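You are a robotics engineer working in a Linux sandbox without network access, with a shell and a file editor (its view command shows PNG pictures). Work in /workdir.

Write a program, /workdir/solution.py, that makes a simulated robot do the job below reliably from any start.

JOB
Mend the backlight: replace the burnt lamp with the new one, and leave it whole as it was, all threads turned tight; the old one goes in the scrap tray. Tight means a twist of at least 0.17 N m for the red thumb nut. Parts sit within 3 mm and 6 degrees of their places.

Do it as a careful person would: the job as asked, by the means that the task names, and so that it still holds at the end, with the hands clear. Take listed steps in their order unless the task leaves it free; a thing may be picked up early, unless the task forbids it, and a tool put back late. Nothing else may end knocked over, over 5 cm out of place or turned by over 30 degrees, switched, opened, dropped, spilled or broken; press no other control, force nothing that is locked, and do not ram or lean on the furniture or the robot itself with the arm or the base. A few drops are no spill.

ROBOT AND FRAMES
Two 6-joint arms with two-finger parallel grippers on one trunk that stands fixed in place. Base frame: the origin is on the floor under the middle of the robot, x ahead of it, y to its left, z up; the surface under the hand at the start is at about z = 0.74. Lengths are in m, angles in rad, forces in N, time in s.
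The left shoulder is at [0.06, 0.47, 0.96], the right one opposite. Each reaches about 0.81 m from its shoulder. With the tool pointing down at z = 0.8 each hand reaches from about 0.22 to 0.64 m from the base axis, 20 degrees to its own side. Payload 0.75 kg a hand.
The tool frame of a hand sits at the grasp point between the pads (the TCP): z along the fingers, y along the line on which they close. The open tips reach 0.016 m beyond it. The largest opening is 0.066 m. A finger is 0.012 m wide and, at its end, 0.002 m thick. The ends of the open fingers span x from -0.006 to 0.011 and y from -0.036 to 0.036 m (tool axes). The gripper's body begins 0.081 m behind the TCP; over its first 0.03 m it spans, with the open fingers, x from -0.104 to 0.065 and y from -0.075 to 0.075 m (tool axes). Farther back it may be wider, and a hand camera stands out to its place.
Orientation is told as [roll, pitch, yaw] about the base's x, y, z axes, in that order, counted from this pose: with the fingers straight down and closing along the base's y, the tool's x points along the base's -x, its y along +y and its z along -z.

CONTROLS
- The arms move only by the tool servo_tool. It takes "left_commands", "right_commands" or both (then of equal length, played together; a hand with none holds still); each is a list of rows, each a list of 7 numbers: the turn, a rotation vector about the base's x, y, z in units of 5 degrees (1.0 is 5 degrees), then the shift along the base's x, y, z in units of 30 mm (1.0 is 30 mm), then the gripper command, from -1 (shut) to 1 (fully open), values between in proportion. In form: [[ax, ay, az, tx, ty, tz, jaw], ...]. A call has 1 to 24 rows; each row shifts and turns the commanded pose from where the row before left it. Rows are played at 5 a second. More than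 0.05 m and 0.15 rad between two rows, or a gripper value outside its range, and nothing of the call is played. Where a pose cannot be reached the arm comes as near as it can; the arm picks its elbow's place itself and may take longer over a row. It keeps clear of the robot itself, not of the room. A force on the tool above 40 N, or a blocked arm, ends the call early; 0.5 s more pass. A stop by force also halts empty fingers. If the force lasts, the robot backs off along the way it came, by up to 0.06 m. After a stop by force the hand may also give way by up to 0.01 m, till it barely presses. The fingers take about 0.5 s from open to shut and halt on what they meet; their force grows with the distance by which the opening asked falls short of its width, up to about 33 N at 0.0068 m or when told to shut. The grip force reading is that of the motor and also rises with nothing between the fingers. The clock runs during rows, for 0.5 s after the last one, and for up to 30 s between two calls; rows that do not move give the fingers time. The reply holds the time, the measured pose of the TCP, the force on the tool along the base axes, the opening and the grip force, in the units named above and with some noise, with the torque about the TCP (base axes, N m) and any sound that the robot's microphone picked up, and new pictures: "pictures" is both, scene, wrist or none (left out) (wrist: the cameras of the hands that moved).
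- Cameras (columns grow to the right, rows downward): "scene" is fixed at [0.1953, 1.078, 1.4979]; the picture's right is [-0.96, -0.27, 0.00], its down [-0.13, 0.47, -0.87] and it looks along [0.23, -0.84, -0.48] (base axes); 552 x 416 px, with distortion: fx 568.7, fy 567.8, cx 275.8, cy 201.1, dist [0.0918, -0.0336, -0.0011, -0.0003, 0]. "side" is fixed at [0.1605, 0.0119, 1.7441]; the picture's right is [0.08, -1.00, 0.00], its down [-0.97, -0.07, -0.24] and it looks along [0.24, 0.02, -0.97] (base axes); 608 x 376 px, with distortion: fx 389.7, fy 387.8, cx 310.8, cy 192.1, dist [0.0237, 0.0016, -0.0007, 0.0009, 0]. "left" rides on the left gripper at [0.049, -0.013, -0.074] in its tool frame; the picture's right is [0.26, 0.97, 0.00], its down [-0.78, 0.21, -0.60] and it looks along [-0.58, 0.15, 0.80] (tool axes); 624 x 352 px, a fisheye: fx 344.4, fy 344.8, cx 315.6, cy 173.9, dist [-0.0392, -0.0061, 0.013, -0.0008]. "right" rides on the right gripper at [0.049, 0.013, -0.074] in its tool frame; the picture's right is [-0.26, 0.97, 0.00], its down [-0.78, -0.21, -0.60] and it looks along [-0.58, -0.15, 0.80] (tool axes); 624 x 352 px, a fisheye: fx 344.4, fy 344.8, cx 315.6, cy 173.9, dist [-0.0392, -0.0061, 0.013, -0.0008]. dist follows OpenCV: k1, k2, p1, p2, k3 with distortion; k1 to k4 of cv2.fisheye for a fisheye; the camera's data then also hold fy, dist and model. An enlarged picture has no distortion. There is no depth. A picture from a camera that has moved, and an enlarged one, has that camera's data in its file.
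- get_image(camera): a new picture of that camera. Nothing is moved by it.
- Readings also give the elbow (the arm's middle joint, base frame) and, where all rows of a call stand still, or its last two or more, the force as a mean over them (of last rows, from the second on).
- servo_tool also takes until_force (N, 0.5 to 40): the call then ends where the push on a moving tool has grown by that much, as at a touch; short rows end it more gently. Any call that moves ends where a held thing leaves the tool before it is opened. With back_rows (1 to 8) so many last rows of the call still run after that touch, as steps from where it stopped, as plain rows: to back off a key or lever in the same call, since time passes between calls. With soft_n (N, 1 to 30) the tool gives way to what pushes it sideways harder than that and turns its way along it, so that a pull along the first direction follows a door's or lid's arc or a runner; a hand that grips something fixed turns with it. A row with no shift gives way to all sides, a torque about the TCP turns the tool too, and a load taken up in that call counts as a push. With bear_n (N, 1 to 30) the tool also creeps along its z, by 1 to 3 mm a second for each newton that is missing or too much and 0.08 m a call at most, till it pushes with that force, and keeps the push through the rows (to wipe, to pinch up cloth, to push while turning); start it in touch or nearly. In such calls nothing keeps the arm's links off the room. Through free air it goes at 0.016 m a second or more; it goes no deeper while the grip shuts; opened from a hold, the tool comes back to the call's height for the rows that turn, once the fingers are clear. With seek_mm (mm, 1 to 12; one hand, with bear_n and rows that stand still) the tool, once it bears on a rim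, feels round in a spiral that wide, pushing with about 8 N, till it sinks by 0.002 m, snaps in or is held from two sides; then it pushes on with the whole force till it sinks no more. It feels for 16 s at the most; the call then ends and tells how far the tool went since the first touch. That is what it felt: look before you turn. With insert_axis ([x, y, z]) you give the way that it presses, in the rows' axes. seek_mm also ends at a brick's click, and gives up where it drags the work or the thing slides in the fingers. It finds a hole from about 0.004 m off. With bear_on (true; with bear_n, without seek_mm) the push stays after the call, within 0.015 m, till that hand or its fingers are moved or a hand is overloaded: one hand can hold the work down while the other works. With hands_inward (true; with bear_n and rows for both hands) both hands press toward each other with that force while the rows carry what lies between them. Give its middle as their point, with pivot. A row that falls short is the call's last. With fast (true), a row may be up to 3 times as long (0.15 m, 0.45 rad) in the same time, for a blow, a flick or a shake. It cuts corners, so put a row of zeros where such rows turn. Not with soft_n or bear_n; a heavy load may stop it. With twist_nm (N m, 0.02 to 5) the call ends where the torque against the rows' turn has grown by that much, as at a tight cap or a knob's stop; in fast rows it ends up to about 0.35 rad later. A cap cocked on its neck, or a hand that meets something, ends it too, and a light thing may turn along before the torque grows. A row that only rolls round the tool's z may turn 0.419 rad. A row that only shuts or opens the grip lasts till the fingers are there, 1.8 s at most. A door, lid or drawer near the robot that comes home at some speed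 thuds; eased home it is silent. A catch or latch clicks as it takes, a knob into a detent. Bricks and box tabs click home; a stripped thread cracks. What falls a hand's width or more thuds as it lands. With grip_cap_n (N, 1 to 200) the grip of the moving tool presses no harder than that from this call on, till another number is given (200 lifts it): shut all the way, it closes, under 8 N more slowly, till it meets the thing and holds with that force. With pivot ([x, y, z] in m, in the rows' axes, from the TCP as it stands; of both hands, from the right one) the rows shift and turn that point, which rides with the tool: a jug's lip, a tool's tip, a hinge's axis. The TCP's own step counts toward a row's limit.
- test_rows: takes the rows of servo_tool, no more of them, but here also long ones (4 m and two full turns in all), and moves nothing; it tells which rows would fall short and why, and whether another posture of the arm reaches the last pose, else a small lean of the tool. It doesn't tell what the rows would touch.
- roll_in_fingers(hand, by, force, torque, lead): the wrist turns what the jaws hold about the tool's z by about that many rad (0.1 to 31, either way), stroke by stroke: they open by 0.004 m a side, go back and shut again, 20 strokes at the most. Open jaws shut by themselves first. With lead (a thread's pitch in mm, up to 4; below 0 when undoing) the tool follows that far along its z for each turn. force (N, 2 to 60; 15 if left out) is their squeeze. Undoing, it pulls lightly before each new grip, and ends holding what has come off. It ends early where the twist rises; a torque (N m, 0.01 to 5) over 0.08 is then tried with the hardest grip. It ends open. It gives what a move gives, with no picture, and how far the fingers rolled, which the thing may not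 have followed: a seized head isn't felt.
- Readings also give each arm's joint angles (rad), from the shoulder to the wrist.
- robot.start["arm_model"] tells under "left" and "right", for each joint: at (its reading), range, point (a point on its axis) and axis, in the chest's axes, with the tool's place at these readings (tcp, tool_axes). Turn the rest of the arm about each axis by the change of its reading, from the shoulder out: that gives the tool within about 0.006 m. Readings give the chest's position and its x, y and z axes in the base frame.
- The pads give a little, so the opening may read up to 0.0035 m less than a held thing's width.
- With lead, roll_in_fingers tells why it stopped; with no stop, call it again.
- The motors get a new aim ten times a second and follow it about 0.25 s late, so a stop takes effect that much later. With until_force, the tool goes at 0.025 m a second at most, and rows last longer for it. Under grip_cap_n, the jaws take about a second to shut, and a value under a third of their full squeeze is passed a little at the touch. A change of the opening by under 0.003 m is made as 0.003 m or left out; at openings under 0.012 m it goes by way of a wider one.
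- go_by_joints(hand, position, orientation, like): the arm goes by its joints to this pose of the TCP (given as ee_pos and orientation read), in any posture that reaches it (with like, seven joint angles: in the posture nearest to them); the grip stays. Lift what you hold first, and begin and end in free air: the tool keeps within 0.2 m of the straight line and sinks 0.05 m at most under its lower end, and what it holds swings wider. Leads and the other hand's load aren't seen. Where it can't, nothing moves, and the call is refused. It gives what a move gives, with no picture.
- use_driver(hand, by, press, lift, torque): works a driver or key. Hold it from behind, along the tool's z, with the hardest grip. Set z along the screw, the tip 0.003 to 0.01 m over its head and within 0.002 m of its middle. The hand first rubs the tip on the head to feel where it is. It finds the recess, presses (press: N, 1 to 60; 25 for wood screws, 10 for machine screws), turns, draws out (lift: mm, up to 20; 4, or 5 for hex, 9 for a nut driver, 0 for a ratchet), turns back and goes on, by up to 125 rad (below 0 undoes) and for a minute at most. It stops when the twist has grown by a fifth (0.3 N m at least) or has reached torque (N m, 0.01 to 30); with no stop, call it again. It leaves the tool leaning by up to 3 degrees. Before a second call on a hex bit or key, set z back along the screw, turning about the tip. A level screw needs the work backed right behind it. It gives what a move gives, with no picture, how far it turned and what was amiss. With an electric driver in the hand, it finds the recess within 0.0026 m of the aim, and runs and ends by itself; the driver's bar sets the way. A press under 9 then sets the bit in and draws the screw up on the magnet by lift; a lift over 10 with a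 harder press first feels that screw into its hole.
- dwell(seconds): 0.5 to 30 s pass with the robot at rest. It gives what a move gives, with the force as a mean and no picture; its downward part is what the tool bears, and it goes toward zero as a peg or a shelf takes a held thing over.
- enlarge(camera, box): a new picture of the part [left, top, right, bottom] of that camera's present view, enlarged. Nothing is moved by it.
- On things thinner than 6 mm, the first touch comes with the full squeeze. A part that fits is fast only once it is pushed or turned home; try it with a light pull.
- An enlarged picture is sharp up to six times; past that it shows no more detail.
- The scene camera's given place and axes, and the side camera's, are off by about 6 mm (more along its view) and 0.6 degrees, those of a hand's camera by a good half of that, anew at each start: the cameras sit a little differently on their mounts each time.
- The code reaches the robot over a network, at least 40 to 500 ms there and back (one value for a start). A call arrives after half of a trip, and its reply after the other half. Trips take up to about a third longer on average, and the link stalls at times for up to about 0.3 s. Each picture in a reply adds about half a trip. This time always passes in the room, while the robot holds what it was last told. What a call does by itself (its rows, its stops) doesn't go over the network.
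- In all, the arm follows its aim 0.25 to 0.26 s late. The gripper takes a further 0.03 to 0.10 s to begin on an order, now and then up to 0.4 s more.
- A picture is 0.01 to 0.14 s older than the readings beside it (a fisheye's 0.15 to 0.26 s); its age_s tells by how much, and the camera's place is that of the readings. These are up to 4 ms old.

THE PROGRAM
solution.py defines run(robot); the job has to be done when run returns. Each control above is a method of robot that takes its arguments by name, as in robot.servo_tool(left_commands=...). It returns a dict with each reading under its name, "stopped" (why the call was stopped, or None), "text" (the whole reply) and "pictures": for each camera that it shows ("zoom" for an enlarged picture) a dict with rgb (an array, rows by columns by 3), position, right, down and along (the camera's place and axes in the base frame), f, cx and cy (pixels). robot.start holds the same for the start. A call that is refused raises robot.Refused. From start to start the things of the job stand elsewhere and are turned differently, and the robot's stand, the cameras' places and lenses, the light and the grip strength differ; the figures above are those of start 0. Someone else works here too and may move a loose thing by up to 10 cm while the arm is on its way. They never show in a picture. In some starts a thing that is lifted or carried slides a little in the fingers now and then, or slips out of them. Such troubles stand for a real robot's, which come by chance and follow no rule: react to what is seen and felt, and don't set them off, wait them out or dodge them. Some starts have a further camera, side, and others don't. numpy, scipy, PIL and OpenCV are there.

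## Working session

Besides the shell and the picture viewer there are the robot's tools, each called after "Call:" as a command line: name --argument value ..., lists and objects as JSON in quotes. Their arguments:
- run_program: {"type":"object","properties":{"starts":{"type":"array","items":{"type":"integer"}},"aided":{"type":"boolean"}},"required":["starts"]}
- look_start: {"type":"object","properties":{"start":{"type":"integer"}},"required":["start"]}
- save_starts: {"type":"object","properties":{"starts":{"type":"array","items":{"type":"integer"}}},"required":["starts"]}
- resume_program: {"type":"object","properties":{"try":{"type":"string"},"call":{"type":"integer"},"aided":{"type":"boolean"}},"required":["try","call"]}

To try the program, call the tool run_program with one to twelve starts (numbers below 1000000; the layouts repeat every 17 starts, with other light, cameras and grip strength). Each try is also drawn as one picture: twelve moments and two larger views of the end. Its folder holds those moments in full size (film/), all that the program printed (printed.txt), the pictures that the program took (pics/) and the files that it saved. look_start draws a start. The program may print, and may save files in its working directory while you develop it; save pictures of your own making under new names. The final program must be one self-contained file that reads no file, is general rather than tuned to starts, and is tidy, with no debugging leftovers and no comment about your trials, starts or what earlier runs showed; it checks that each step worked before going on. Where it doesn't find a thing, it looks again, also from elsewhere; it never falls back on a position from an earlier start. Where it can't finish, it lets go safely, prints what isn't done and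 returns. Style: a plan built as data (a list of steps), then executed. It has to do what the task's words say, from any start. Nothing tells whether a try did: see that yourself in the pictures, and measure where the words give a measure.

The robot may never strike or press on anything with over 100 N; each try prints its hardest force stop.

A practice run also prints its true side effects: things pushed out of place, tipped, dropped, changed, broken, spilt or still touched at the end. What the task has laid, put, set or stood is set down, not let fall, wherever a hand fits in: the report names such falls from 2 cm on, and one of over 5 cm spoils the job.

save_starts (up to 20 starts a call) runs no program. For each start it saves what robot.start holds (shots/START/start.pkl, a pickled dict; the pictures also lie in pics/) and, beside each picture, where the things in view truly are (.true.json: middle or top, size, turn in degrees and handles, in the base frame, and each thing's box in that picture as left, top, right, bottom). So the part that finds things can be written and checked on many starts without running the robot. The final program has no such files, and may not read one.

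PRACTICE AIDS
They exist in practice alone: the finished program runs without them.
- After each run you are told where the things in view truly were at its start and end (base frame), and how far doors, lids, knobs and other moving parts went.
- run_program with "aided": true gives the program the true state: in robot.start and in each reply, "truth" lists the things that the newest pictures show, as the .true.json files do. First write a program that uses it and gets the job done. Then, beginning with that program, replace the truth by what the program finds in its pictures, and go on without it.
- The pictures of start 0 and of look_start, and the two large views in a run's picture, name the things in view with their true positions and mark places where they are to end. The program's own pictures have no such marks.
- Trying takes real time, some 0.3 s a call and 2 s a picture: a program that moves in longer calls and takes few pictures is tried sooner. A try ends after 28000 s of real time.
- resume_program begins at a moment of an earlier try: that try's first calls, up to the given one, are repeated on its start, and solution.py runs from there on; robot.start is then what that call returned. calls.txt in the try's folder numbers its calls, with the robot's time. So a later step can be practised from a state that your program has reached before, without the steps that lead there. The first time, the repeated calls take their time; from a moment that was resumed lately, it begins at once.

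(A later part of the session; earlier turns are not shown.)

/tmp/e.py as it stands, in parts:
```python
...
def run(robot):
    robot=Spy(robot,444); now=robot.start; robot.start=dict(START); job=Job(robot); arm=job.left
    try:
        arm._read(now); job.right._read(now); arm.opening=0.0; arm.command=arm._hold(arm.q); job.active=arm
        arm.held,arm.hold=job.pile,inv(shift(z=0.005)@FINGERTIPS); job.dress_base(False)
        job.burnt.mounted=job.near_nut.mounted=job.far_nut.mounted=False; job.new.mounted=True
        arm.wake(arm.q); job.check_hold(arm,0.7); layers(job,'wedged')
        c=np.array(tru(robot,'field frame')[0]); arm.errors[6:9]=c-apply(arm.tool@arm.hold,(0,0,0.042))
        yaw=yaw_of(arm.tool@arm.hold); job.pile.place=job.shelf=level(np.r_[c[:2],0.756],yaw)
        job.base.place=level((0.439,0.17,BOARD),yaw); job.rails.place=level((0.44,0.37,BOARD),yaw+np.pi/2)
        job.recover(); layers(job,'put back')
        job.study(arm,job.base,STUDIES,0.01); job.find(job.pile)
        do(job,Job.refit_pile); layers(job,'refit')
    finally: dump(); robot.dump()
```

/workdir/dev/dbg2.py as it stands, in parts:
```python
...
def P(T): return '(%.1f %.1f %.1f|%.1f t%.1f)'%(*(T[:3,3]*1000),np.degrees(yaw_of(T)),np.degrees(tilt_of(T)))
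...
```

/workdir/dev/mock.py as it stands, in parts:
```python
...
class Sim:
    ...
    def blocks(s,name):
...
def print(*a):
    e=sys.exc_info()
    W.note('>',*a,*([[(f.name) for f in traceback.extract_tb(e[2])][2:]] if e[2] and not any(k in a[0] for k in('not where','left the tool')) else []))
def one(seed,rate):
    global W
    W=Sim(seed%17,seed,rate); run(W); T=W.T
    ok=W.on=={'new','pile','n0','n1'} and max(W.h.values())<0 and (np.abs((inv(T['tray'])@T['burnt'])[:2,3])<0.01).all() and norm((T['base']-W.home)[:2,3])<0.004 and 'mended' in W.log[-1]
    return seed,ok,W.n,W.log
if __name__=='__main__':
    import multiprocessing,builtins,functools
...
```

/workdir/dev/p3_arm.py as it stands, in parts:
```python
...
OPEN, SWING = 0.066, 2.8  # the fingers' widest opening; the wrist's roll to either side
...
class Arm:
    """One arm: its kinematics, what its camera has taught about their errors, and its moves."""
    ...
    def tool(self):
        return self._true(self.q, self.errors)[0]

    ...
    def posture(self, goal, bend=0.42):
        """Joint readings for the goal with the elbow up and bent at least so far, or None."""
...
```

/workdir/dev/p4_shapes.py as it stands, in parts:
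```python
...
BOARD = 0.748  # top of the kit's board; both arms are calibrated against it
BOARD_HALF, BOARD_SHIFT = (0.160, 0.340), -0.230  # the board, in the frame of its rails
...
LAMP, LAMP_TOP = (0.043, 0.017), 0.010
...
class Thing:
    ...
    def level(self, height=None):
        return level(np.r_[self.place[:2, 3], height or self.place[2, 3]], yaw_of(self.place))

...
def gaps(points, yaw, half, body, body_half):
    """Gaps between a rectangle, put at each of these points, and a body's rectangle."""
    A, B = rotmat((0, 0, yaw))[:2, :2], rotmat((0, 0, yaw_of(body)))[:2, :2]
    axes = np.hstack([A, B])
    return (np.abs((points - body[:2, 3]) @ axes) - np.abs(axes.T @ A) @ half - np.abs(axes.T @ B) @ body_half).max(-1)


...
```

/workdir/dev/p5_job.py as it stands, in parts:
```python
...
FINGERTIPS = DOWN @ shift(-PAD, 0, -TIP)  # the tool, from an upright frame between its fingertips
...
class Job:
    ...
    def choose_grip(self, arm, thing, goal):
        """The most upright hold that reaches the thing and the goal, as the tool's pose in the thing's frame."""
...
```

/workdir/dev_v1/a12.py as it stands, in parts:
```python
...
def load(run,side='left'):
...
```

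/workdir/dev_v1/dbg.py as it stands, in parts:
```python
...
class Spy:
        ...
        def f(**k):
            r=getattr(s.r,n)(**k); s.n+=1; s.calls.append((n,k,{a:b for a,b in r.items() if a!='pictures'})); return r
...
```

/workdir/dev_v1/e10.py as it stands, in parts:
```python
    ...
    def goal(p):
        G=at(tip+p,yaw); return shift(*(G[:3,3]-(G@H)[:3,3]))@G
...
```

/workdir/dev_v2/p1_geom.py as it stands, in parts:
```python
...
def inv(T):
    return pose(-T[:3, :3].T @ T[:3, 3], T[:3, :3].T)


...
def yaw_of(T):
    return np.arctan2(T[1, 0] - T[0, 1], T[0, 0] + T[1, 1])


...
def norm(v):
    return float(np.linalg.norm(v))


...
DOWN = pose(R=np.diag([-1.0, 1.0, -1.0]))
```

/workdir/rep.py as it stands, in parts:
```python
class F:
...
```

```bash
cd /workdir; cat /tmp/mock0.txt; cat /tmp/mock2.txt | head -120
```

```text
== 4 OK 740
== 5 OK 754
== 6 OK 745
== 7 OK 773
== 8 OK 763
== 9 OK 727
== 10 OK 733
== 11 OK 754
== 12 OK 744
== 13 OK 726
== 14 OK 754
== 15 OK 733
== 16 OK 735
== 100 OK 780
    #280 take_off_nut: slip n1 (364.9 37.1 818.0|-12.2 t0.0)
    #280 take_off_nut: > take off the far thumb nut: the left hand was stopped: left the tool
    #369 scrap_lamp: slip burnt (342.5 71.4 764.0|-88.3 t0.0)
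    #369 scrap_lamp: > put the burnt lamp in the scrap tray: the left hand was stopped: left the tool
== 101 OK 911
    #105 lay_lamp_ready: slip new (364.6 180.1 748.0|141.6 t0.0)
    #105 lay_lamp_ready: > lay the new lamp ready: the left hand was stopped: left the tool
    #252 take_off_nut: slip n0 (356.6 280.0 758.0|17.2 t0.0)
    #252 take_off_nut: > take off the near thumb nut: the left hand was stopped: left the tool
    #284 take_off_nut: slip n0 (356.6 280.0 758.0|17.1 t0.0)
    #284 take_off_nut: > take off the near thumb nut: the left hand was stopped: left the tool
    #316 take_off_nut: slip n0 (350.0 355.0 748.0|34.8 t0.0)
    #316 take_off_nut: > take off the near thumb nut: the left hand was stopped: left the tool
    #500 scrap_lamp: slip burnt (305.7 -36.3 748.0|-72.5 t0.0)
    #500 scrap_lamp: > put the burnt lamp in the scrap tray: the right hand was stopped: left the tool
== 102 OK 953
    #192 take_off_nut: slip n0 (354.9 265.0 748.0|23.2 t0.0)
    #192 take_off_nut: > take off the near thumb nut: the left hand was stopped: left the tool
    #303 take_off_nut: slip n1 (366.2 74.3 748.0|-21.8 t0.0)
    #303 take_off_nut: > take off the far thumb nut: the left hand was stopped: left the tool
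    #528 put_on_nut: slip n0 (415.1 245.7 812.0|27.6 t0.0)
    #528 put_on_nut: > put the near thumb nut on its stud: the left hand was stopped: left the tool
    #565 put_on_nut: slip n0 (415.1 245.7 812.0|-1.5 t0.0)
    #565 put_on_nut: > put the near thumb nut on its stud: the left hand was stopped: left the tool
    #602 put_on_nut: slip n0 (415.1 245.7 812.0|-9.9 t0.0)
    #602 put_on_nut: > put the near thumb nut on its stud: the left hand was stopped: left the tool
    #639 put_on_nut: slip n0 (415.1 245.6 812.0|-13.9 t0.0)
    #639 put_on_nut: > put the near thumb nut on its stud: the left hand was stopped: left the tool
== 103 OK 879
    #302 scrap_lamp: slip burnt (325.1 38.5 764.0|-82.1 t0.0)
    #302 scrap_lamp: > put the burnt lamp in the scrap tray: the left hand was stopped: left the tool
    #337 scrap_lamp: slip burnt (368.0 -52.0 748.0|-134.7 t0.0)
    #337 scrap_lamp: > put the burnt lamp in the scrap tray: the right hand was stopped: left the tool
    #371 scrap_lamp: slip burnt (368.0 -52.0 748.0|-124.0 t0.0)
    #371 scrap_lamp: > put the burnt lamp in the scrap tray: the right hand was stopped: left the tool
    #406 scrap_lamp: slip burnt (403.5 -172.5 773.0|162.1 t0.0)
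    #406 scrap_lamp: > put the burnt lamp in the scrap tray: the right hand was stopped: left the tool
    #455 fit_lamp: moved new (282.0 30.4 748.0|-84.9 t0.0)
    #458 fit_lamp: > set the new lamp on its pins: the new lamp is not where it was
    #497 fit_lamp: slip new (301.1 50.3 748.0|-89.3 t0.0)
    #497 fit_lamp: > set the new lamp on its pins: the left hand was stopped: left the tool
    #526 fit_lamp: HIT left hand base 3.6 w41
== 104 OK 1032
    #90 lay_lamp_ready: slip new (344.8 -88.3 748.0|3.3 t0.0)
    #90 lay_lamp_ready: > lay the new lamp ready: the right hand was stopped: left the tool
    #153 lay_lamp_ready: slip new (343.8 29.3 748.0|-5.5 t0.0)
    #153 lay_lamp_ready: > lay the new lamp ready: the left hand was stopped: left the tool
    #415 scrap_lamp: slip burnt (433.7 159.5 764.0|-74.6 t0.0)
    #415 scrap_lamp: > put the burnt lamp in the scrap tray: the left hand was stopped: left the tool
    #583 put_on_nut: slip n0 (356.9 263.6 748.0|27.0 t0.0)
    #583 put_on_nut: > put the near thumb nut on its stud: the left hand was stopped: left the tool
    #618 put_on_nut: slip n0 (423.3 247.1 812.0|36.4 t0.0)
    #618 put_on_nut: > put the near thumb nut on its stud: the left hand was stopped: left the tool
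    #796 put_on_nut: slip n1 (356.0 68.6 748.0|13.9 t0.0)
    #796 put_on_nut: > put the far thumb nut on its stud: the left hand was stopped: left the tool
    #830 put_on_nut: slip n1 (356.0 68.6 748.0|-11.9 t0.0)
    #830 put_on_nut: > put the far thumb nut on its stud: the left hand was stopped: left the tool
    #864 put_on_nut: slip n1 (356.0 68.6 748.0|-9.1 t0.0)
    #864 put_on_nut: > put the far thumb nut on its stud: the left hand was stopped: left the tool
== 105 OK 961
    #92 lay_lamp_ready: slip new (298.3 79.9 748.0|-72.8 t0.0)
    #92 lay_lamp_ready: > lay the new lamp ready: the left hand was stopped: left the tool
    #229 take_off_nut: slip n0 (373.8 215.5 812.0|-6.5 t0.0)
    #229 take_off_nut: > take off the near thumb nut: the left hand was stopped: left the tool
    #385 scrap_lamp: slip burnt (300.2 -34.9 748.0|-23.3 t0.0)
    #385 scrap_lamp: > put the burnt lamp in the scrap tray: the left hand was stopped: left the tool
    #391 scrap_lamp: moved new (291.7 106.9 748.0|39.6 t0.0)
    #420 scrap_lamp: slip burnt (396.3 -66.2 773.0|44.6 t0.0)
    #420 scrap_lamp: > put the burnt lamp in the scrap tray: the right hand was stopped: left the tool
    #454 scrap_lamp: slip burnt (418.3 -68.9 773.0|57.3 t0.0)
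    #454 scrap_lamp: > put the burnt lamp in the scrap tray: the right hand was stopped: left the tool
    #505 fit_lamp: > set the new lamp on its pins: the new lamp is not where it was
    #539 fit_lamp: slip new (291.7 106.9 748.0|47.3 t0.0)
    #539 fit_lamp: > set the new lamp on its pins: the left hand was stopped: left the tool
    #653 put_on_nut: slip n0 (345.1 213.3 748.0|-36.2 t0.0)
    #653 put_on_nut: > put the near thumb nut on its stud: the left hand was stopped: left the tool
== 106 OK 1036
    #16 find_backlight: moved new (504.6 59.4 748.0|82.0 t0.0)
    #96 lay_lamp_ready: HIT left hand pile 2.1 w41
    #103 lay_lamp_ready: slip new (490.6 61.0 748.0|79.2 t0.0)
    #103 lay_lamp_ready: > lay the new lamp ready: the left hand was stopped: left the tool
    #138 lay_lamp_ready: slip new (300.1 145.1 748.0|171.9 t0.0)
    #138 lay_lamp_ready: > lay the new lamp ready: the left hand was stopped: left the tool
    #273 take_off_nut: slip n0 (389.4 213.7 812.0|-19.0 t0.0)
    #273 take_off_nut: > take off the near thumb nut: the left hand was stopped: left the tool
    #302 take_off_nut: slip n0 (376.9 214.0 812.0|-17.2 t0.0)
    #302 take_off_nut: > take off the near thumb nut: the left hand was stopped: left the tool
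    #330 take_off_nut: slip n0 (354.8 214.3 748.0|13.1 t0.0)
    #330 take_off_nut: > take off the near thumb nut: the left hand was stopped: left the tool
    #363 take_off_nut: slip n0 (342.3 214.7 748.0|12.8 t0.0)
    #363 take_off_nut: > take off the near thumb nut: the left hand was stopped: left the tool
    #471 take_off_nut: slip n1 (330.0 70.1 748.0|-10.4 t0.0)
    #471 take_off_nut: > take off the far thumb nut: the left hand was stopped: left the tool
    #480 take_off_nut: moved n1 (357.6 29.3 748.0|-15.7 t0.0)
    #590 scrap_lamp: slip burnt (275.1 -45.0 748.0|-79.0 t0.0)
    #590 scrap_lamp: > put the burnt lamp in the scrap tray: the left hand was stopped: left the tool
    #732 put_on_nut: slip n0 (414.9 213.1 818.0|-8.1 t0.0)
    #732 put_on_nut: > put the near thumb nut on its stud: the left hand was stopped: left the tool
== 107 OK 921
    #72 lay_lamp_ready: moved new (351.1 -54.8 748.0|7.0 t0.0)
    #75 lay_lamp_ready: > lay the new lamp ready: the new lamp is not where it was
    #112 lay_lamp_ready: slip new (351.1 -54.8 748.0|-2.4 t0.0)
    #112 lay_lamp_ready: > lay the new lamp ready: the right hand was stopped: left the tool
    #260 take_off_nut: slip n0 (369.9 178.1 818.0|4.2 t0.0)
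    #260 take_off_nut: > take off the near thumb nut: the left hand was stopped: left the tool
    #479 fit_lamp: slip new (369.9 110.1 764.0|-94.4 t0.0)
    #479 fit_lamp: > set the new lamp on its pins: the left hand was stopped: left the tool
    #592 put_on_nut: slip n0 (358.4 293.4 748.0|44.4 t0.0)
    #592 put_on_nut: > put the near thumb nut on its stud: the left hand was stopped: left the tool
    #761 put_on_nut: slip n1 (369.9 42.1 818.0|-10.8 t0.0)
    #761 put_on_nut: > put the far thumb nut on its stud: the left hand was stopped: left the tool
== 108 BAD 1441
    #216 take_off_nut: slip n0 (369.9 178.1 818.0|-11.3 t0.0)
    #216 take_off_nut: > take off the near thumb nut: the left hand was stopped: left the tool
    #324 take_off_nut: slip n1 (385.8 50.4 812.0|8.3 t0.0)
    #324 take_off_nut: > take off the far thumb nut: the left hand was stopped: left the tool
    #428 scrap_lamp: slip burnt (310.7 -41.3 748.0|-89.0 t0.0)
    #428 scrap_lamp: > put the burnt lamp in the scrap tray: the right hand was stopped: left the tool
    #462 scrap_lamp: slip burnt (310.7 -41.3 748.0|-100.6 t0.0)
```

```bash
cd /workdir; grep -c OK /tmp/mock2.txt; grep BAD /tmp/mock2.txt | tr '\n' ' '; echo; grep -v "slip \|left the tool\|moved \|not where it was$\|^==" /tmp/mock2.txt | sed 's/#[0-9]* //; s/[0-9.]* w[0-9]*//' | cut -c1-170 | sort | uniq -c | sort -rn | head -50
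```

```text
66
== 108 BAD 1441 == 109 BAD 305 == 123 BAD 99 == 160 BAD 311 
      6     lay_lamp_ready: > lay the new lamp ready: the new lamp is out of the right hand's reach ['bring', 'pick', 'choose_grip']
      5     put_on_nut: > put the far thumb nut on its stud: the thumb nut is nowhere to be seen ['find']
      3     let_go: > Not done: lay the new lamp ready; draw the backlightithin easy reach; take off the near thumb nut; take off the far thumb nut; lift the frames off the studs
      2     lay_lamp_ready: HIT left hand pile 
      1     tighten: > screw it down tight: the thumb nut does not get tight []
      1     take_off_nut: HIT left load new 
      1     take_off_nut: HIT left hand new 
      1     put_on_nut: HIT left load n0 
      1     put_on_nut: HIT left hand n0 
      1     let_go: > Not done: put the far thumb nut on its stud; screw it down tight; slide the backlight back to its place; clear the hands
      1     lay_lamp_ready: SHORT right [ 0.9777 -0.1208  2.4462 -3.2682  0.0282  0.5003]
      1     lay_lamp_ready: SHORT right [ 0.951  -0.0956  2.4349 -4.1032  0.0927  1.2089]
      1     fit_lamp: HIT left hand base 
```

```bash
cd /workdir; awk '/^==/{p=($3=="BAD")} p' /tmp/mock2.txt | cut -c1-220; awk '/^==/{h=$0} /HIT|SHORT|not get tight/{print h, $0}' /tmp/mock2.txt
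```

```text
== 108 BAD 1441
    #216 take_off_nut: slip n0 (369.9 178.1 818.0|-11.3 t0.0)
    #216 take_off_nut: > take off the near thumb nut: the left hand was stopped: left the tool
    #324 take_off_nut: slip n1 (385.8 50.4 812.0|8.3 t0.0)
    #324 take_off_nut: > take off the far thumb nut: the left hand was stopped: left the tool
    #428 scrap_lamp: slip burnt (310.7 -41.3 748.0|-89.0 t0.0)
    #428 scrap_lamp: > put the burnt lamp in the scrap tray: the right hand was stopped: left the tool
    #462 scrap_lamp: slip burnt (310.7 -41.3 748.0|-100.6 t0.0)
    #462 scrap_lamp: > put the burnt lamp in the scrap tray: the right hand was stopped: left the tool
    #497 scrap_lamp: slip burnt (342.3 -64.4 748.0|-95.9 t0.0)
    #497 scrap_lamp: > put the burnt lamp in the scrap tray: the right hand was stopped: left the tool
    #545 fit_lamp: moved n1 (482.2 106.8 748.0|-8.7 t0.0)
    #561 fit_lamp: slip new (380.1 199.7 764.0|135.5 t0.0)
    #561 fit_lamp: > set the new lamp on its pins: the left hand was stopped: left the tool
    #594 fit_lamp: slip new (384.1 199.7 764.0|117.0 t0.0)
    #594 fit_lamp: > set the new lamp on its pins: the left hand was stopped: left the tool
    #629 fit_lamp: slip new (378.5 132.2 764.0|103.2 t0.0)
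    #629 fit_lamp: > set the new lamp on its pins: the left hand was stopped: left the tool
    #668 fit_lamp: slip new (369.9 110.1 764.0|85.1 t0.0)
    #668 fit_lamp: > set the new lamp on its pins: the left hand was stopped: left the tool
    #705 fit_lamp: slip new (369.9 110.1 764.0|98.6 t0.0)
    #705 fit_lamp: > set the new lamp on its pins: the left hand was stopped: left the tool
    #816 put_on_nut: slip n0 (356.6 295.0 748.0|16.2 t0.0)
    #816 put_on_nut: > put the near thumb nut on its stud: the left hand was stopped: left the tool
    #851 put_on_nut: slip n0 (369.9 178.1 818.0|-13.9 t0.0)
    #851 put_on_nut: > put the near thumb nut on its stud: the left hand was stopped: left the tool
    #894 put_on_nut: HIT left hand n0 3.8 w23
    #894 put_on_nut: HIT left load n0 2.0 w23
    #1007 tighten: > screw it down tight: the thumb nut does not get tight []
    #1077 put_on_nut: > put the far thumb nut on its stud: the thumb nut is not where it was
    #1151 put_on_nut: > put the far thumb nut on its stud: the thumb nut is nowhere to be seen ['find']
    #1223 put_on_nut: > put the far thumb nut on its stud: the thumb nut is nowhere to be seen ['find']
    #1295 put_on_nut: > put the far thumb nut on its stud: the thumb nut is nowhere to be seen ['find']
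    #1367 put_on_nut: > put the far thumb nut on its stud: the thumb nut is nowhere to be seen ['find']
    #1439 put_on_nut: > put the far thumb nut on its stud: the thumb nut is nowhere to be seen ['find']
    #1441 let_go: > Not done: put the far thumb nut on its stud; screw it down tight; slide the backlight back to its place; clear the hands
== 109 BAD 305
    #35 calibrate: moved new (386.8 -261.6 748.0|-167.5 t0.0)
    #105 lay_lamp_ready: slip new (386.9 -261.5 748.0|-166.0 t0.0)
    #105 lay_lamp_ready: > lay the new lamp ready: the right hand was stopped: left the tool
    #139 lay_lamp_ready: slip new (386.9 -261.5 748.0|-154.8 t0.0)
    #139 lay_lamp_ready: > lay the new lamp ready: the right hand was stopped: left the tool
    #200 lay_lamp_ready: slip new (351.0 -8.8 748.0|160.8 t0.0)
    #200 lay_lamp_ready: > lay the new lamp ready: the left hand was stopped: left the tool
    #235 lay_lamp_ready: slip new (351.0 -8.8 748.0|155.7 t0.0)
    #235 lay_lamp_ready: > lay the new lamp ready: the left hand was stopped: left the tool
    #271 lay_lamp_ready: slip new (358.2 100.3 748.0|165.6 t0.0)
    #271 lay_lamp_ready: > lay the new lamp ready: the left hand was stopped: left the tool
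    #303 lay_lamp_ready: slip new (358.2 100.3 748.0|-178.7 t0.0)
    #303 lay_lamp_ready: > lay the new lamp ready: the left hand was stopped: left the tool
    #305 let_go: > Not done: lay the new lamp ready; draw the backlight within easy reach; take off the near thumb nut; take off the far thumb nut; lift the frames off the studs; put the burnt lamp in the scrap tray; set
== 123 BAD 99
    #38 calibrate: moved new (525.4 80.6 748.0|70.8 t0.0)
    #87 lay_lamp_ready: > lay the new lamp ready: the new lamp is out of the right hand's reach ['bring', 'pick', 'choose_grip']
    #89 lay_lamp_ready: > lay the new lamp ready: the new lamp is out of the right hand's reach ['bring', 'pick', 'choose_grip']
    #91 lay_lamp_ready: > lay the new lamp ready: the new lamp is out of the right hand's reach ['bring', 'pick', 'choose_grip']
    #93 lay_lamp_ready: > lay the new lamp ready: the new lamp is out of the right hand's reach ['bring', 'pick', 'choose_grip']
    #95 lay_lamp_ready: > lay the new lamp ready: the new lamp is out of the right hand's reach ['bring', 'pick', 'choose_grip']
    #97 lay_lamp_ready: > lay the new lamp ready: the new lamp is out of the right hand's reach ['bring', 'pick', 'choose_grip']
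    #99 let_go: > Not done: lay the new lamp ready; draw the backlight within easy reach; take off the near thumb nut; take off the far thumb nut; lift the frames off the studs; put the burnt lamp in the scrap tray; set 
== 160 BAD 311
    #105 lay_lamp_ready: slip new (320.0 -270.0 748.0|-107.5 t0.0)
    #105 lay_lamp_ready: > lay the new lamp ready: the right hand was stopped: left the tool
    #140 lay_lamp_ready: slip new (328.0 -198.6 748.0|-115.2 t0.0)
    #140 lay_lamp_ready: > lay the new lamp ready: the right hand was stopped: left the tool
    #175 lay_lamp_ready: slip new (341.9 -77.8 748.0|-153.4 t0.0)
    #175 lay_lamp_ready: > lay the new lamp ready: the right hand was stopped: left the tool
    #237 lay_lamp_ready: slip new (350.9 -8.8 748.0|-157.7 t0.0)
    #237 lay_lamp_ready: > lay the new lamp ready: the left hand was stopped: left the tool
    #243 lay_lamp_ready: moved new (329.5 34.8 748.0|169.2 t0.0)
    #271 lay_lamp_ready: slip new (329.5 34.8 748.0|164.3 t0.0)
    #271 lay_lamp_ready: > lay the new lamp ready: the left hand was stopped: left the tool
    #307 lay_lamp_ready: slip new (370.0 270.0 748.0|-173.8 t0.0)
    #307 lay_lamp_ready: > lay the new lamp ready: the left hand was stopped: left the tool
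    #311 let_go: > Not done: lay the new lamp ready; draw the backlight within easy reach; take off the near thumb nut; take off the far thumb nut; lift the frames off the studs; put the burnt lamp in the scrap tray; set
== 103 OK 879     #526 fit_lamp: HIT left hand base 3.6 w41
== 106 OK 1036     #96 lay_lamp_ready: HIT left hand pile 2.1 w41
== 108 BAD 1441     #894 put_on_nut: HIT left hand n0 3.8 w23
== 108 BAD 1441     #894 put_on_nut: HIT left load n0 2.0 w23
== 108 BAD 1441     #1007 tighten: > screw it down tight: the thumb nut does not get tight []
== 136 OK 965     #102 lay_lamp_ready: SHORT right [ 0.9777 -0.1208  2.4462 -3.2682  0.0282  0.5003]
== 136 OK 965     #102 lay_lamp_ready: SHORT right [ 0.951  -0.0956  2.4349 -4.1032  0.0927  1.2089]
== 140 OK 909     #96 lay_lamp_ready: HIT left hand pile 2.9 w41
== 142 OK 1051     #400 take_off_nut: HIT left hand new 5.6 w23
== 142 OK 1051     #400 take_off_nut: HIT left load new 3.2 w23
```

```bash
cd /workdir; awk '/^==/{p=($2=="136")} p' /tmp/mock2.txt | cut -c1-220|head -12; cat > /tmp/m2.py <<'E'
import builtins
src=open('/workdir/dev/mock.py').read().split("if __name__")[0]
exec(src)
_l=Arm.line
def ln(s,goal,speed):
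    p=_l(s,goal,speed)
    if s.side=='right' and 90<W.n<104: builtins.print(W.n,P(s.tool@DOWN),P(goal@DOWN),s.q.round(2),p[-1].round(2),[f.name for f in traceback.extract_stack()][-7:-1])
    return p
Arm.line=ln
one(136,2)
E
python3 /tmp/m2.py
cat > /tmp/m3.py <<'E'
import builtins
src=open('/workdir/dev/mock.py').read().split("if __name__")[0]
exec(src)
rng=np.random.default_rng(0)
for st in range(17):
    W=Sim(st,0,0); job=Job(W); N0=W.T['new']; bad=n=0; ex=[]
    while n<60:
        d=rng.uniform(0,2*np.pi); p=N0[:2,3]+rng.uniform(.05,.1)*np.array([np.cos(d),np.sin(d)]); y=yaw_of(N0)+rng.normal(0,.4); N=level(np.r_[p,BOARD],y)
        if not((np.abs((inv(W.board)@N)[:2,3])<np.subtract(BOARD_HALF,0.02)).all() and all(gaps(p[None],y,LAMP,b,h)[0]>0.01 for k in W.T if k!='new' for b,h,t in W.blocks(k))): continue
        n+=1; job.new.place=N; ok=False
        for arm in (job.left,job.right):
            try: job.choose_grip(arm,job.new,level((0.33,0,BOARD),0)); ok=True
            except OutOfReach: pass
        if not ok: bad+=1; ex.append(P(N))
    builtins.print(st,P(N0),P(W.T['base']),P(W.T['tray']),bad,ex[:2])
a=job.left
for bend in (0.85,0.7,0.55,0.42):
    builtins.print(bend,max(r for r in np.arange(0.5,0.7,0.002) if a.posture(level((0.06+r,0.47,BOARD+0.003),0)@FINGERTIPS,bend) is not None))
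E
python3 /tmp/m3.py
```

```text
== 136 OK 965
    #71 lay_out: moved new (332.8 72.6 748.0|154.1 t0.0)
    #77 lay_lamp_ready: > lay the new lamp ready: the new lamp is not where it was
    #82 lay_lamp_ready: moved new (369.3 76.7 748.0|155.8 t0.0)
    #90 lay_lamp_ready: moved new (320.9 131.4 748.0|95.3 t0.0)
    #102 lay_lamp_ready: SHORT right [ 0.9777 -0.1208  2.4462 -3.2682  0.0282  0.5003]
    #102 lay_lamp_ready: SHORT right [ 0.951  -0.0956  2.4349 -4.1032  0.0927  1.2089]
    #236 take_off_nut: slip n0 (354.9 265.0 748.0|15.2 t0.0)
    #236 take_off_nut: > take off the near thumb nut: the left hand was stopped: left the tool
    #426 scrap_lamp: slip burnt (520.1 -95.1 752.0|-91.7 t0.0)
    #426 scrap_lamp: > put the burnt lamp in the scrap tray: the right hand was stopped: left the tool
    #513 refit_pile: moved n1 (385.7 7.1 748.0|5.1 t0.0)
100 (310.0 -299.9 1059.8|-0.0 t0.0) (274.9 -141.3 919.1|-137.5 t48.1) [ 0.6  -0.19  1.78  0.    1.55  0.6 ] [ 0.95 -0.09  2.45 -0.96 -0.09 -1.94] ['attempt', 'recover', 'find', 'view_of', 'travel', 'glide']
0 (317.0 -18.0 748.0|122.0 t0.0) (475.0 140.0 748.0|-90.0 t0.0) (520.0 -95.0 748.0|-90.0 t0.0) 0 []
1 (310.0 -36.0 748.0|-1.0 t0.0) (425.0 40.0 748.0|-90.0 t0.0) (415.0 -209.0 748.0|151.0 t0.0) 0 []
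2 (342.0 -130.0 748.0|-7.0 t0.0) (475.0 140.0 748.0|-90.0 t0.0) (520.0 -95.0 748.0|-90.0 t0.0) 0 []
3 (298.0 23.0 748.0|-99.0 t0.0) (425.0 140.0 748.0|-90.0 t0.0) (470.0 -95.0 748.0|-90.0 t0.0) 0 []
4 (524.0 116.0 748.0|85.0 t0.0) (425.0 140.0 748.0|-90.0 t0.0) (470.0 -95.0 748.0|-90.0 t0.0) 22 ['(535.9 55.8 748.0|66.1 t0.0)', '(506.0 50.4 748.0|63.4 t0.0)']
5 (332.0 -128.0 748.0|-9.0 t0.0) (475.0 40.0 748.0|-90.0 t0.0) (491.0 -179.0 748.0|95.0 t0.0) 0 []
6 (336.0 -80.0 748.0|138.0 t0.0) (475.0 40.0 748.0|-90.0 t0.0) (520.0 -195.0 748.0|-90.0 t0.0) 0 []
7 (320.0 -270.0 748.0|-130.0 t0.0) (475.0 40.0 748.0|-90.0 t0.0) (520.0 -195.0 748.0|-90.0 t0.0) 0 []
8 (326.0 -227.0 748.0|42.0 t0.0) (475.0 40.0 748.0|-90.0 t0.0) (520.0 -195.0 748.0|-90.0 t0.0) 0 []
9 (346.0 60.0 748.0|-17.0 t0.0) (475.0 90.0 748.0|-90.0 t0.0) (377.0 -158.0 748.0|110.0 t0.0) 0 []
10 (283.0 -192.0 748.0|-66.0 t0.0) (425.0 40.0 748.0|-90.0 t0.0) (470.0 -195.0 748.0|-90.0 t0.0) 0 []
11 (337.0 -189.0 748.0|40.0 t0.0) (475.0 140.0 748.0|-90.0 t0.0) (520.0 -95.0 748.0|-90.0 t0.0) 0 []
12 (320.0 -151.0 748.0|142.0 t0.0) (475.0 40.0 748.0|-90.0 t0.0) (496.0 -172.0 748.0|50.0 t0.0) 0 []
13 (310.0 -119.0 748.0|99.0 t0.0) (475.0 140.0 748.0|-90.0 t0.0) (457.0 -109.0 748.0|84.0 t0.0) 0 []
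14 (327.0 -275.0 748.0|-17.0 t0.0) (475.0 40.0 748.0|-90.0 t0.0) (495.0 -178.0 748.0|-30.0 t0.0) 0 []
15 (295.0 -266.0 748.0|-40.0 t0.0) (425.0 40.0 748.0|-90.0 t0.0) (470.0 -195.0 748.0|-90.0 t0.0) 0 []
16 (318.0 -47.0 748.0|64.0 t0.0) (475.0 40.0 748.0|-90.0 t0.0) (454.0 -184.0 748.0|52.0 t0.0) 0 []
0.85 0.5700000000000001
0.7 0.5820000000000001
0.55 0.5920000000000001
0.42 0.5920000000000001
```

```bash
cd /workdir; pkill -f mock.py; cat > /tmp/m4.py <<'E'
import builtins
src=open('/workdir/dev/mock.py').read().split("if __name__")[0]
exec(src)
_l=Arm.line; M=[]
def ln(s,goal,speed):
    p=_l(s,goal,speed); M.append((round(p[-1][4],2),round(p[-1][3],2),s.side,W.step)); return p
Arm.line=ln
for seed in (0,1,4,7,14):
    M.clear(); r=one(seed,0); builtins.print(seed,r[1],sorted(M)[:3],max(M,key=lambda m:abs(m[1])))
E
python3 /tmp/m4.py; python3 - <<'E'
import pickle,glob,numpy as np,re
for run in sorted(glob.glob('/workdir/runs/04[57]_*')):
    try: C=pickle.load(open(run+'/calls.pkl','rb'))
    except Exception: continue
    out=[]
    for side in ('left','right'):
        Q=np.array([c[2][side+'_joint angles'] for c in C if side+'_joint angles' in c[2]]); out.append((Q[:,5].min().round(2),np.abs(Q[:,4]).max().round(2)))
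    print(run,out)
E
```

```text
0 True [(np.float64(0.63), np.float64(-0.0), 'left', 'take_off_nut'), (np.float64(0.66), np.float64(0.0), 'left', 'put_on_nut'), (np.float64(0.68), np.float64(-0.0), 'left', 'take_off_nut')] (np.float64(1.49), np.float64(0.15), 'left', 'calibrate')
1 True [(np.float64(0.6), np.float64(-0.0), 'left', 'take_off_nut'), (np.float64(0.63), np.float64(-0.0), 'left', 'put_on_nut'), (np.float64(0.66), np.float64(-0.0), 'left', 'take_off_nut')] (np.float64(1.19), np.float64(-0.16), 'right', 'find_the_rest')
4 True [(np.float64(0.65), np.float64(-0.0), 'left', 'take_off_nut'), (np.float64(0.68), np.float64(0.0), 'left', 'put_on_nut'), (np.float64(0.68), np.float64(-0.0), 'left', 'take_off_pile')] (np.float64(1.37), np.float64(0.15), 'left', 'calibrate')
7 True [(np.float64(0.53), np.float64(-0.0), 'left', 'take_off_nut'), (np.float64(0.56), np.float64(-0.0), 'left', 'put_on_nut'), (np.float64(0.58), np.float64(-0.0), 'right', 'lay_lamp_ready')] (np.float64(0.76), np.float64(0.18), 'left', 'draw_near')
14 True [(np.float64(0.53), np.float64(-0.0), 'left', 'take_off_nut'), (np.float64(0.56), np.float64(-0.0), 'left', 'put_on_nut'), (np.float64(0.59), np.float64(-0.0), 'left', 'take_off_nut')] (np.float64(0.76), np.float64(0.18), 'left', 'draw_near')Traceback (most recent call last):
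  File "<stdin>", line 7, in <module>
KeyError: 2
```

```bash
cd /workdir; cat rep.py; python3 - <<'E'
exec(open('/workdir/rep.py').read())
F('p3_arm.py')("            if q is not None and abs(q[5]) < SWING:\n","            if q is not None and q[4] > 0.3 and abs(q[5]) < SWING:\n")
f=F('p5_job.py')
f("for number in range(6):","for number in range(8):")
f("""            if any((self.confirm_fallen""","""            if fallen and thing.round:  # the two nuts look alike
                places.sort(key=lambda place: norm((place - thing.place)[:2, 3]))
            if any((self.confirm_fallen""")
E
sed -i 's/job.study(arm,job.base,STUDIES,0.01); job.find(job.pile)/job.study(arm,job.base,STUDIES,0.01); job.pile.lost=True; job.find(job.pile)/' dev/e27.py
git diff 2>/dev/null | head; grep -n "two nuts" -B4 -A4 dev/p5_job.py;  cat dev/drop.py dev/pilex.py dev/e27.py > /tmp/e.py; ./build.sh "VERBOSE=2" "" /tmp/e.py
(J=1 nice python3 dev/mock.py 300 450 1 > /tmp/mock2.txt 2>&1) > /dev/null 2>&1 &
```

```text
class F:
    def __init__(s,p): s.p='/workdir/dev/'+p; s.s=open(s.p).read()
    def __call__(s,a,b):
        assert s.s.count(a)==1,(s.s.count(a),a)
        s.s=s.s.replace(a,b); open(s.p,'w').write(s.s)
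    def between(s,a,b,new):
        i=s.s.index(a); j=s.s.index(b,i); s.s=s.s[:i]+new+s.s[j:]; open(s.p,'w').write(s.s)
116-        thing.askew = fallen and not thing.round
117-        for point, yaw in lookouts:
118-            view = self.view_of(self.nearer(point), point, 0.3 if fallen else 0.42, yaw)
119-            places = [] if view is None else thing.search(view, FLOORS, 0.012) if fallen else thing.search(view, [BOARD], 0.002)
120:            if fallen and thing.round:  # the two nuts look alike
121-                places.sort(key=lambda place: norm((place - thing.place)[:2, 3]))
122-            if any((self.confirm_fallen if fallen else self.confirm)(thing, place) for place in places):
123-                return
124-        raise Failed("the %s is nowhere to be seen" % thing.name)
```

Call:
resume_program --try "050_start34" --call 444 --aided true

```text
start 34: the program ran to its end; ended at 930 s after 284 calls; force stops 0; side effects: none; picture: runs/053_start34/film.png
truly, at the start (base frame, m): new lamp middle [0.317, -0.018, 0.753], turned 122.0 degrees; white reflector middle [0.475, 0.14, 0.774], turned -90.0 degrees; blue diffuser frame middle [0.475, 0.14, 0.788], turned -90.0 degrees; opal pane middle [0.475, 0.14, 0.796], turned -90.0 degrees; wooden field frame middle [0.475, 0.14, 0.806], turned -90.0 degrees; red thumb nut middle [0.475, 0.208, 0.819], turned -90.0 degrees; red thumb nut middle [0.475, 0.072, 0.819], turned -90.0 degrees; scrap tray top [0.52, -0.095, 0.752], turned 90.0 degrees; scrap tray middle [0.52, -0.095, 0.76], turned -90.0 degrees; backlight base middle [0.475, 0.14, 0.786], turned -90.0 degrees; repair kit board middle [0.45, 0.14, 0.748], turned -90.0 degrees
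truly, at the end (base frame, m): new lamp middle [0.44, 0.17, 0.769], turned 90.0 degrees; white reflector middle [0.44, 0.17, 0.774], turned -90.0 degrees; blue diffuser frame middle [0.44, 0.17, 0.788], turned -90.0 degrees; opal pane middle [0.441, 0.17, 0.796], turned -90.0 degrees; wooden field frame middle [0.441, 0.17, 0.806], turned -90.0 degrees; red thumb nut middle [0.355, 0.264, 0.755], turned -37.0 degrees; red thumb nut middle [0.358, 0.059, 0.755], turned -38.0 degrees; burnt lamp middle [0.52, -0.099, 0.757], turned -90.0 degrees; scrap tray top [0.52, -0.095, 0.752], turned 90.0 degrees; backlight base middle [0.44, 0.17, 0.786], turned -90.0 degrees; repair kit board middle [0.45, 0.14, 0.748], turned -90.0 degrees; scrap tray middle [0.52, -0.095, 0.76], turned -90.0 degrees; backlight leaflet middle [0.761, 0.104, 0.873], turned -93.0 degrees
wedged #448 [440.0, 370.0, 766.0] -90.0 0 | [439.0, 371.0, 841.0] -90.0 1 | [439.0, 371.0, 853.0] -90.0 10 | [440.0, 371.0, 863.0] -90.0 10
put back #460 [440.0, 370.0, 766.0] -90.0 0 | [438.0, 368.0, 780.0] -91.0 0 | [435.0, 368.0, 788.0] -91.0 0 | [435.0, 368.0, 798.0] -91.0 0
refit #728 [440.0, 170.0, 774.0] -90.0 0 | [440.0, 170.0, 788.0] -90.0 0 | [441.0, 170.0, 796.0] -90.0 0 | [441.0, 170.0, 806.0] -90.0 0
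```

```bash
cd /workdir; ls runs/053_start34; cat runs/053_start34/printed.txt; cut -c1-200 runs/053_start34/log.txt | head -150
```

```text
calls.pkl
calls.txt
film
film.png
log.pkl
log.txt
pics
printed.txt
solution.py
wedged #448 [440.0, 370.0, 766.0] -90.0 0 | [439.0, 371.0, 841.0] -90.0 1 | [439.0, 371.0, 853.0] -90.0 10 | [440.0, 371.0, 863.0] -90.0 10
put back #460 [440.0, 370.0, 766.0] -90.0 0 | [438.0, 368.0, 780.0] -91.0 0 | [435.0, 368.0, 788.0] -91.0 0 | [435.0, 368.0, 798.0] -91.0 0
refit #728 [440.0, 170.0, 774.0] -90.0 0 | [440.0, 170.0, 788.0] -90.0 0 | [441.0, 170.0, 796.0] -90.0 0 | [441.0, 170.0, 806.0] -90.0 0
   #447 in hand pile of frames [-3.1, -7.6, -17.4] [-10.07, 0.2, 0.21] 0.93 197 w 0.055
   #451 in hand pile of frames [0.8, 0.1, -0.2] [0.24, 0.09, -0.0] 0.99 208 w 0.055
   #452 press pile of frames from [0.4, 1.4, -14.3] to [-2.6, 0.5, -1.4] [0.09, 0.51, 0.2] F [-4.1, 0.9, 19.3]
   #457 sight l pile of frames (436.9 361.3 755.5|-86.9 t2.9) 1.0 231
== #486 refit_pile
   #490 sight l backlight (438.6 169.7 747.9|-86.6 t0.2) 0.98 149
   #495 sight l pile of frames (427.6 367.1 755.9|-87.4 t0.2) 1.0 230
   #499 sight l pile of frames (427.1 367.4 756.0|-87.4 t0.2) 0.98 217
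   #507 in hand pile of frames [-0.4, -2.0, 0.2] [0.22, 0.03, -0.12] 0.85 155 w 0.055
   #511 in hand pile of frames [-0.0, -0.2, 0.1] [-0.44, 0.06, 0.01] 0.87 159 w 0.055
   #518 in hand pile of frames [-0.0, -0.1, 0.0] [-0.18, 0.02, -0.01] 0.84 154 w 0.055
   #521 over seat [-0.2, 0.4, 58.7] hold [2.5, -2.4, 22.1]
   #522 over seat [1.2, 0.1, 57.1] hold [2.5, -2.4, 22.1]
   #525 in hand pile of frames [0.2, -0.1, 0.1] [-0.13, -1.1, -0.06] 0.89 162 w 0.055
   #536 in hand pile of frames [-0.0, -0.0, 0.0] [-0.06, 0.01, -0.01] 0.85 155 w 0.055
   #546 over seat [-1.1, 0.7, 58.8] hold [2.3, -2.5, 22.0]
   #547 over seat [-0.1, 2.0, 58.6] hold [2.3, -2.5, 22.0]
   #550 in hand pile of frames [-0.0, -0.1, 0.1] [-0.1, 0.22, -0.02] 0.87 160 w 0.055
   #564 in hand pile of frames [0.0, -0.1, 0.1] [-0.2, 0.07, -0.0] 0.83 152 w 0.055
   #571 over seat [-2.2, 1.0, 58.9] hold [2.3, -2.7, 21.8]
   #572 over seat [-1.8, 1.9, 58.8] hold [2.3, -2.7, 21.8]
   #575 in hand pile of frames [-0.0, -0.1, 0.1] [-0.15, 0.1, -0.02] 0.84 154 w 0.055
   #590 in hand pile of frames [-0.1, 0.1, -0.1] [0.16, 0.09, -0.01] 0.86 159 w 0.055
   #603 over seat [1.0, 0.7, 58.4] hold [2.4, -2.7, 21.9]
   #604 over seat [1.2, 0.0, 53.5] hold [2.4, -2.7, 21.9]
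   #605 press pile of frames from [-0.4, 1.2, -21.4] to [-0.8, 1.1, -18.5] [0.39, 0.23, -0.97] F [-9.5, 6.8, 30.0]
   #607 in hand pile of frames [1.1, 0.0, 0.4] [0.24, -6.36, -0.24] 0.89 158 w 0.055
   #607 over seat [2.5, 0.6, 50.6] hold [1.4, -2.7, 21.5]
   #614 in hand pile of frames [-0.0, 2.1, 1.1] [-0.53, -0.43, 0.1] 0.89 168 w 0.055
   #628 in hand pile of frames [1.4, 0.1, 0.4] [0.34, -5.48, -0.6] 0.86 162 w 0.055
   #643 over seat [1.6, 3.3, 50.6] hold [-0.5, -0.7, 24.2]
   #644 over seat [1.7, 3.5, 50.0] hold [-0.5, -0.7, 24.2]
   #647 in hand pile of frames [1.8, 0.2, 0.6] [0.59, -6.42, -0.84] 0.99 182 w 0.055
   #662 in hand pile of frames [0.3, 0.0, 0.0] [0.23, -1.24, -0.27] 0.96 176 w 0.055
   #676 over seat [2.1, 0.8, 34.0] hold [-2.3, -0.6, 23.0]
   #677 over seat [1.7, 0.6, 29.4] hold [-2.3, -0.6, 23.0]
   #678 press pile of frames from [-0.7, 1.7, -5.4] to [-0.8, 1.9, -0.7] [0.17, -0.46, 1.57] F [-0.7, 0.3, 2.3]
   #680 in hand pile of frames [0.0, 0.6, 14.3] [1.36, 0.2, -0.41] 0.92 119 w 0.055
   #680 over seat [2.1, 1.1, 38.7] hold [2.6, 0.1, 9.6]
   #687 in hand pile of frames [-0.1, 0.5, 0.4] [-0.35, 0.14, -0.06] 0.97 194 w 0.0554
   #702 in hand pile of frames [0.2, -0.0, 0.0] [-0.01, -0.35, 0.03] 0.96 193 w 0.0554
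   #716 over seat [-1.0, 1.4, 25.1] hold [-7.1, 1.0, 33.6]
   #717 press pile of frames from [-1.4, -1.2, -9.1] to [-1.5, -0.7, -0.4] [0.05, 0.01, -0.03] F [2.4, -0.5, 1.3]
   #719 in hand pile of frames [0.0, 0.0, 0.1] [0.21, 0.13, 0.12] 1.0 201 w 0.0554
   #719 over seat [-0.5, 1.3, 15.8] hold [-7.1, 1.1, 33.5]
   #720 press pile of frames from [-1.2, -0.6, -9.8] to [-1.3, -0.9, 0.4] [-0.04, 0.19, 0.0] F [1.7, -0.7, 1.2]
   #721 press pile of frames from [-1.3, -0.9, -5.6] to [-1.9, -0.8, -1.6] [-0.13, 0.58, -0.35] F [-0.4, -0.7, 10.1]
   #726 sight l pile of frames (442.1 169.8 763.6|-86.7 t0.5) 1.0 270
   #727 sight l backlight (441.7 169.9 747.8|-86.7 t0.1) 1.0 404
```

```bash
cd /workdir; grep -c OK /tmp/mock2.txt; grep BAD /tmp/mock2.txt | tr '\n' ' '; echo; awk '/^==/{h=$0} /HIT|SHORT|FELL|not get tight|\[/{print h, $0}' /tmp/mock2.txt | cut -c1-200 | head -30; ls runs | tr '\n' ' '; grep -l "slipped\|left the\|sunk" runs/*/printed.txt runs/*/log.txt 2>/dev/null | tr '\n' ' '
```

```text
80

== 313 OK 1057     #276 lay_lamp_ready: HIT left hand rails 3.3 w41
== 314 OK 1186     #501 take_off_pile: HIT left hand new 2.9 w55
== 314 OK 1186     #501 take_off_pile: HIT left load new 3.0 w55
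== 314 OK 1186     #506 take_off_pile: HIT left hand pile 6.8 w66
002_start2 004_start2 005_start19 005_start2 006_start5 007_start2 008_start2 009_start2 010_start2 011_start2 012_start2 013_start2 014_start2 015_start2 016_start2 017_start2 018_start2 019_start2 020_start2 021_start2 022_start2 023_start2 024_start2 025_start2 026_start2 027_start0 027_start12 027_start14 027_start16 027_start20 027_start27 027_start4 027_start9 028_start12 029_start12 030_start12 031_start12 032_start12 033_start12 034_start12 035_start0 035_start4 035_start9 036_start1 036_start14 036_start23 036_start27 036_start3 036_start4 037_start27 038_start14 039_start14 040_start11 040_start13 040_start15 040_start5 040_start7 040_start8 041_start10 041_start17 041_start18 041_start21 041_start22 041_start6 042_start13 043_start13 044_start13 045_start15 045_start22 045_start24 045_start25 045_start26 045_start28 045_start29 045_start30 046_start25 047_start28 047_start31 047_start32 047_start33 048_start25 049_start25 050_start34 050_start35 050_start36 050_start37 050_start38 050_start39 052_start34 053_start34 runs/011_start2/printed.txt runs/036_start3/printed.txt runs/040_start15/printed.txt runs/041_start22/printed.txt runs/045_start28/printed.txt runs/045_start30/printed.txt runs/046_start25/printed.txt runs/048_start25/printed.txt runs/049_start25/printed.txt runs/050_start34/printed.txt runs/040_start15/log.txt runs/045_start28/log.txt runs/045_start30/log.txt runs/046_start25/log.txt runs/048_start25/log.txt runs/049_start25/log.txt 
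```

```bash
cd /workdir; grep -H "slipped\|was stopped\|sunk\|not where" runs/*/printed.txt | cut -c1-220; head -5 runs/050_start34/calls.txt; sed -n 438,446p runs/050_start34/calls.txt | cut -c1-250
```

```text
runs/019_start2/printed.txt:    raise Failed("the %s hand was stopped on its way" % self.side)
runs/019_start2/printed.txt:<run_path>.Failed: the left hand was stopped on its way
runs/020_start2/printed.txt:    raise Failed("the %s hand was stopped on its way" % self.side)
runs/020_start2/printed.txt:<run_path>.Failed: the left hand was stopped on its way
runs/028_start12/printed.txt:  !! #498 Failed('the burnt lamp is not where it was') at [('scrap_lamp', 1219), ('set_down', 1064), ('_s', 1337), ('sight', 948)]
runs/032_start12/printed.txt:    raise Failed("the %s is not where it was" % thing.name)
runs/032_start12/printed.txt:<run_path>.Failed: the backlight is not where it was
runs/035_start4/printed.txt:h0.4 h0.2   !! #151 Stopped('the left hand was stopped: stopped in row 11 (left hand): the arm was blocked; the commanded pose is now the measured one') at [('take_off_nut', 1210), ('stroke', 
runs/035_start4/printed.txt:  !! #162 Failed('the backlight is not where it was') at [('take_off_nut', 1205), ('straddle', 1187), ('_n', 1484), ('nut_height', 1171), ('_s', 1464), ('sight', 967)]
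runs/036_start14/printed.txt:  !! #1219 Stopped('the left hand was stopped: stopped in row 5 (left hand): the force on the tool passed its limit at 40 N (the readings are from after the stop); the commanded pose is now t
runs/036_start14/printed.txt:  !! #1240 Stopped('the left hand was stopped: stopped in row 6 (left hand): the force on the tool passed its limit at 40 N (the readings are from after the stop); the commanded pose is now t
runs/036_start23/printed.txt:  !! #1005 Stopped('the left hand was stopped: stopped in row 5 (left hand): the force on the tool passed its limit at 40 N (the readings are from after the stop); the commanded pose is now t
runs/036_start23/printed.txt:  !! #1023 Stopped('the left hand was stopped: stopped in row 5 (left hand): the force on the tool passed its limit at 42 N (the readings are from after the stop); the commanded pose is now t
runs/036_start27/printed.txt:  !! #71 Failed('the new lamp is not where it was') at [('lay_lamp_ready', 1162), ('bring', 1108), ('pick', 1116), ('grip', 1052), ('locate', 1042), ('_s', 1491), ('sight', 985)]
runs/036_start27/printed.txt:  !! #891 Stopped('the left hand was stopped: stopped in row 5 (left hand): the force on the tool passed its limit at 40 N (the readings are from after the stop); the commanded pose is now th
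runs/036_start27/printed.txt:  !! #914 Stopped('the left hand was stopped: stopped in row 5 (left hand): the force on the tool passed its limit at 40 N (the readings are from after the stop); the commanded pose is now th
runs/036_start3/printed.txt:  !! #400 Stopped('the left hand was stopped: stopped in row 7 (left hand): the held thing left the tool; the commanded pose is now the measured one') at [('fit_lamp', 1286), ('carry', 1091), 
runs/040_start11/printed.txt:!! step 4 #100 the new lamp is not where it was
runs/040_start15/printed.txt:!! step 9 #367 the left hand was stopped: stopped in row 4 (left hand): the held thing left the tool; the commanded pose is n
runs/041_start17/printed.txt:lay the new lamp ready: the new lamp is not where it was
runs/041_start22/printed.txt:lay the new lamp ready: the new lamp is not where it was
runs/041_start22/printed.txt:lay the new lamp ready: the left hand was stopped: stopped in row 7 (left hand): the held thing left the tool; the commanded pose is now the measured one
runs/042_start13/printed.txt:   pick failed #420 the burnt lamp is not where it was
runs/042_start13/printed.txt:   pick failed #442 the burnt lamp is not where it was
runs/042_start13/printed.txt:   pick failed #464 the burnt lamp is not where it was
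runs/043_start13/printed.txt:   pick failed #510 the burnt lamp is not where it was
runs/043_start13/printed.txt:   pick failed #532 the burnt lamp is not where it was
runs/043_start13/printed.txt:   pick failed #560 the burnt lamp is not where it was
runs/045_start22/printed.txt:!! step 12 #491 the thumb nut is not where it was
runs/045_start28/printed.txt:!! step 9 #390 the left hand was stopped: stopped in row 10 (left hand): the held thing left the tool; the commanded pose is 
runs/045_start28/printed.txt:!! step 11 #502 the pile of frames has slipped
runs/045_start28/printed.txt:!! step 11 #506 the pile of frames has slipped
runs/045_start28/printed.txt:!! step 11 #509 the pile of frames has slipped
runs/045_start28/printed.txt:!! step 11 #512 the pile of frames has slipped
runs/045_start28/printed.txt:    raise Failed("the %s has slipped" % arm.held.name)
runs/045_start28/printed.txt:<run_path>.Failed: the pile of frames has slipped
runs/045_start30/printed.txt:!! step 9 #344 the left hand was stopped: stopped in row 7 (left hand): the held thing left the tool; the commanded pose is n
runs/046_start25/printed.txt:!! #464 the pile of frames has sunk in the fingers
runs/046_start25/printed.txt:!! #542 the pile of frames has sunk in the fingers
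runs/046_start25/printed.txt:!! #566 the pile of frames has slipped
runs/048_start25/printed.txt:!! #465 the pile of frames has slipped
runs/049_start25/printed.txt:!! #464 the pile of frames has slipped
runs/050_start34/printed.txt:put the frames back on the studs: the pile of frames has slipped
runs/050_start34/printed.txt:put the frames back on the studs: the pile of frames has slipped
runs/050_start34/printed.txt:put the frames back on the studs: the pile of frames has slipped
runs/050_start34/printed.txt:put the frames back on the studs: the pile of frames has slipped
runs/050_start34/printed.txt:put the frames back on the studs: the pile of frames has slipped
runs/050_start34/printed.txt:put the frames back on the studs: the pile of frames has slipped
runs/050_start34/printed.txt:let go: the pile of frames has slipped
runs/050_start34/printed.txt:let go: the pile of frames has slipped
runs/050_start34/printed.txt:let go: the pile of frames has slipped
runs/050_start34/printed.txt:let go: the pile of frames has slipped
runs/050_start34/printed.txt:let go: the pile of frames has slipped
runs/050_start34/printed.txt:let go: the pile of frames has slipped
runs/050_start36/printed.txt:put the near thumb nut on its stud: the thumb nut is not where it was
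runs/050_start37/printed.txt:put the burnt lamp in the scrap tray: the burnt lamp is not where it was
1 1.2 s go_by_joints
2 3.1 s go_by_joints
3 4.0 s servo_tool
4 6.5 s servo_tool
5 7.4 s servo_tool
438 613.5 s enlarge
439 616.1 s servo_tool
440 617.0 s servo_tool
441 617.9 s servo_tool
442 619.4 s servo_tool
443 622.7 s servo_tool
444 623.6 s servo_tool
445 623.8 s enlarge
446 625.1 s servo_tool
```

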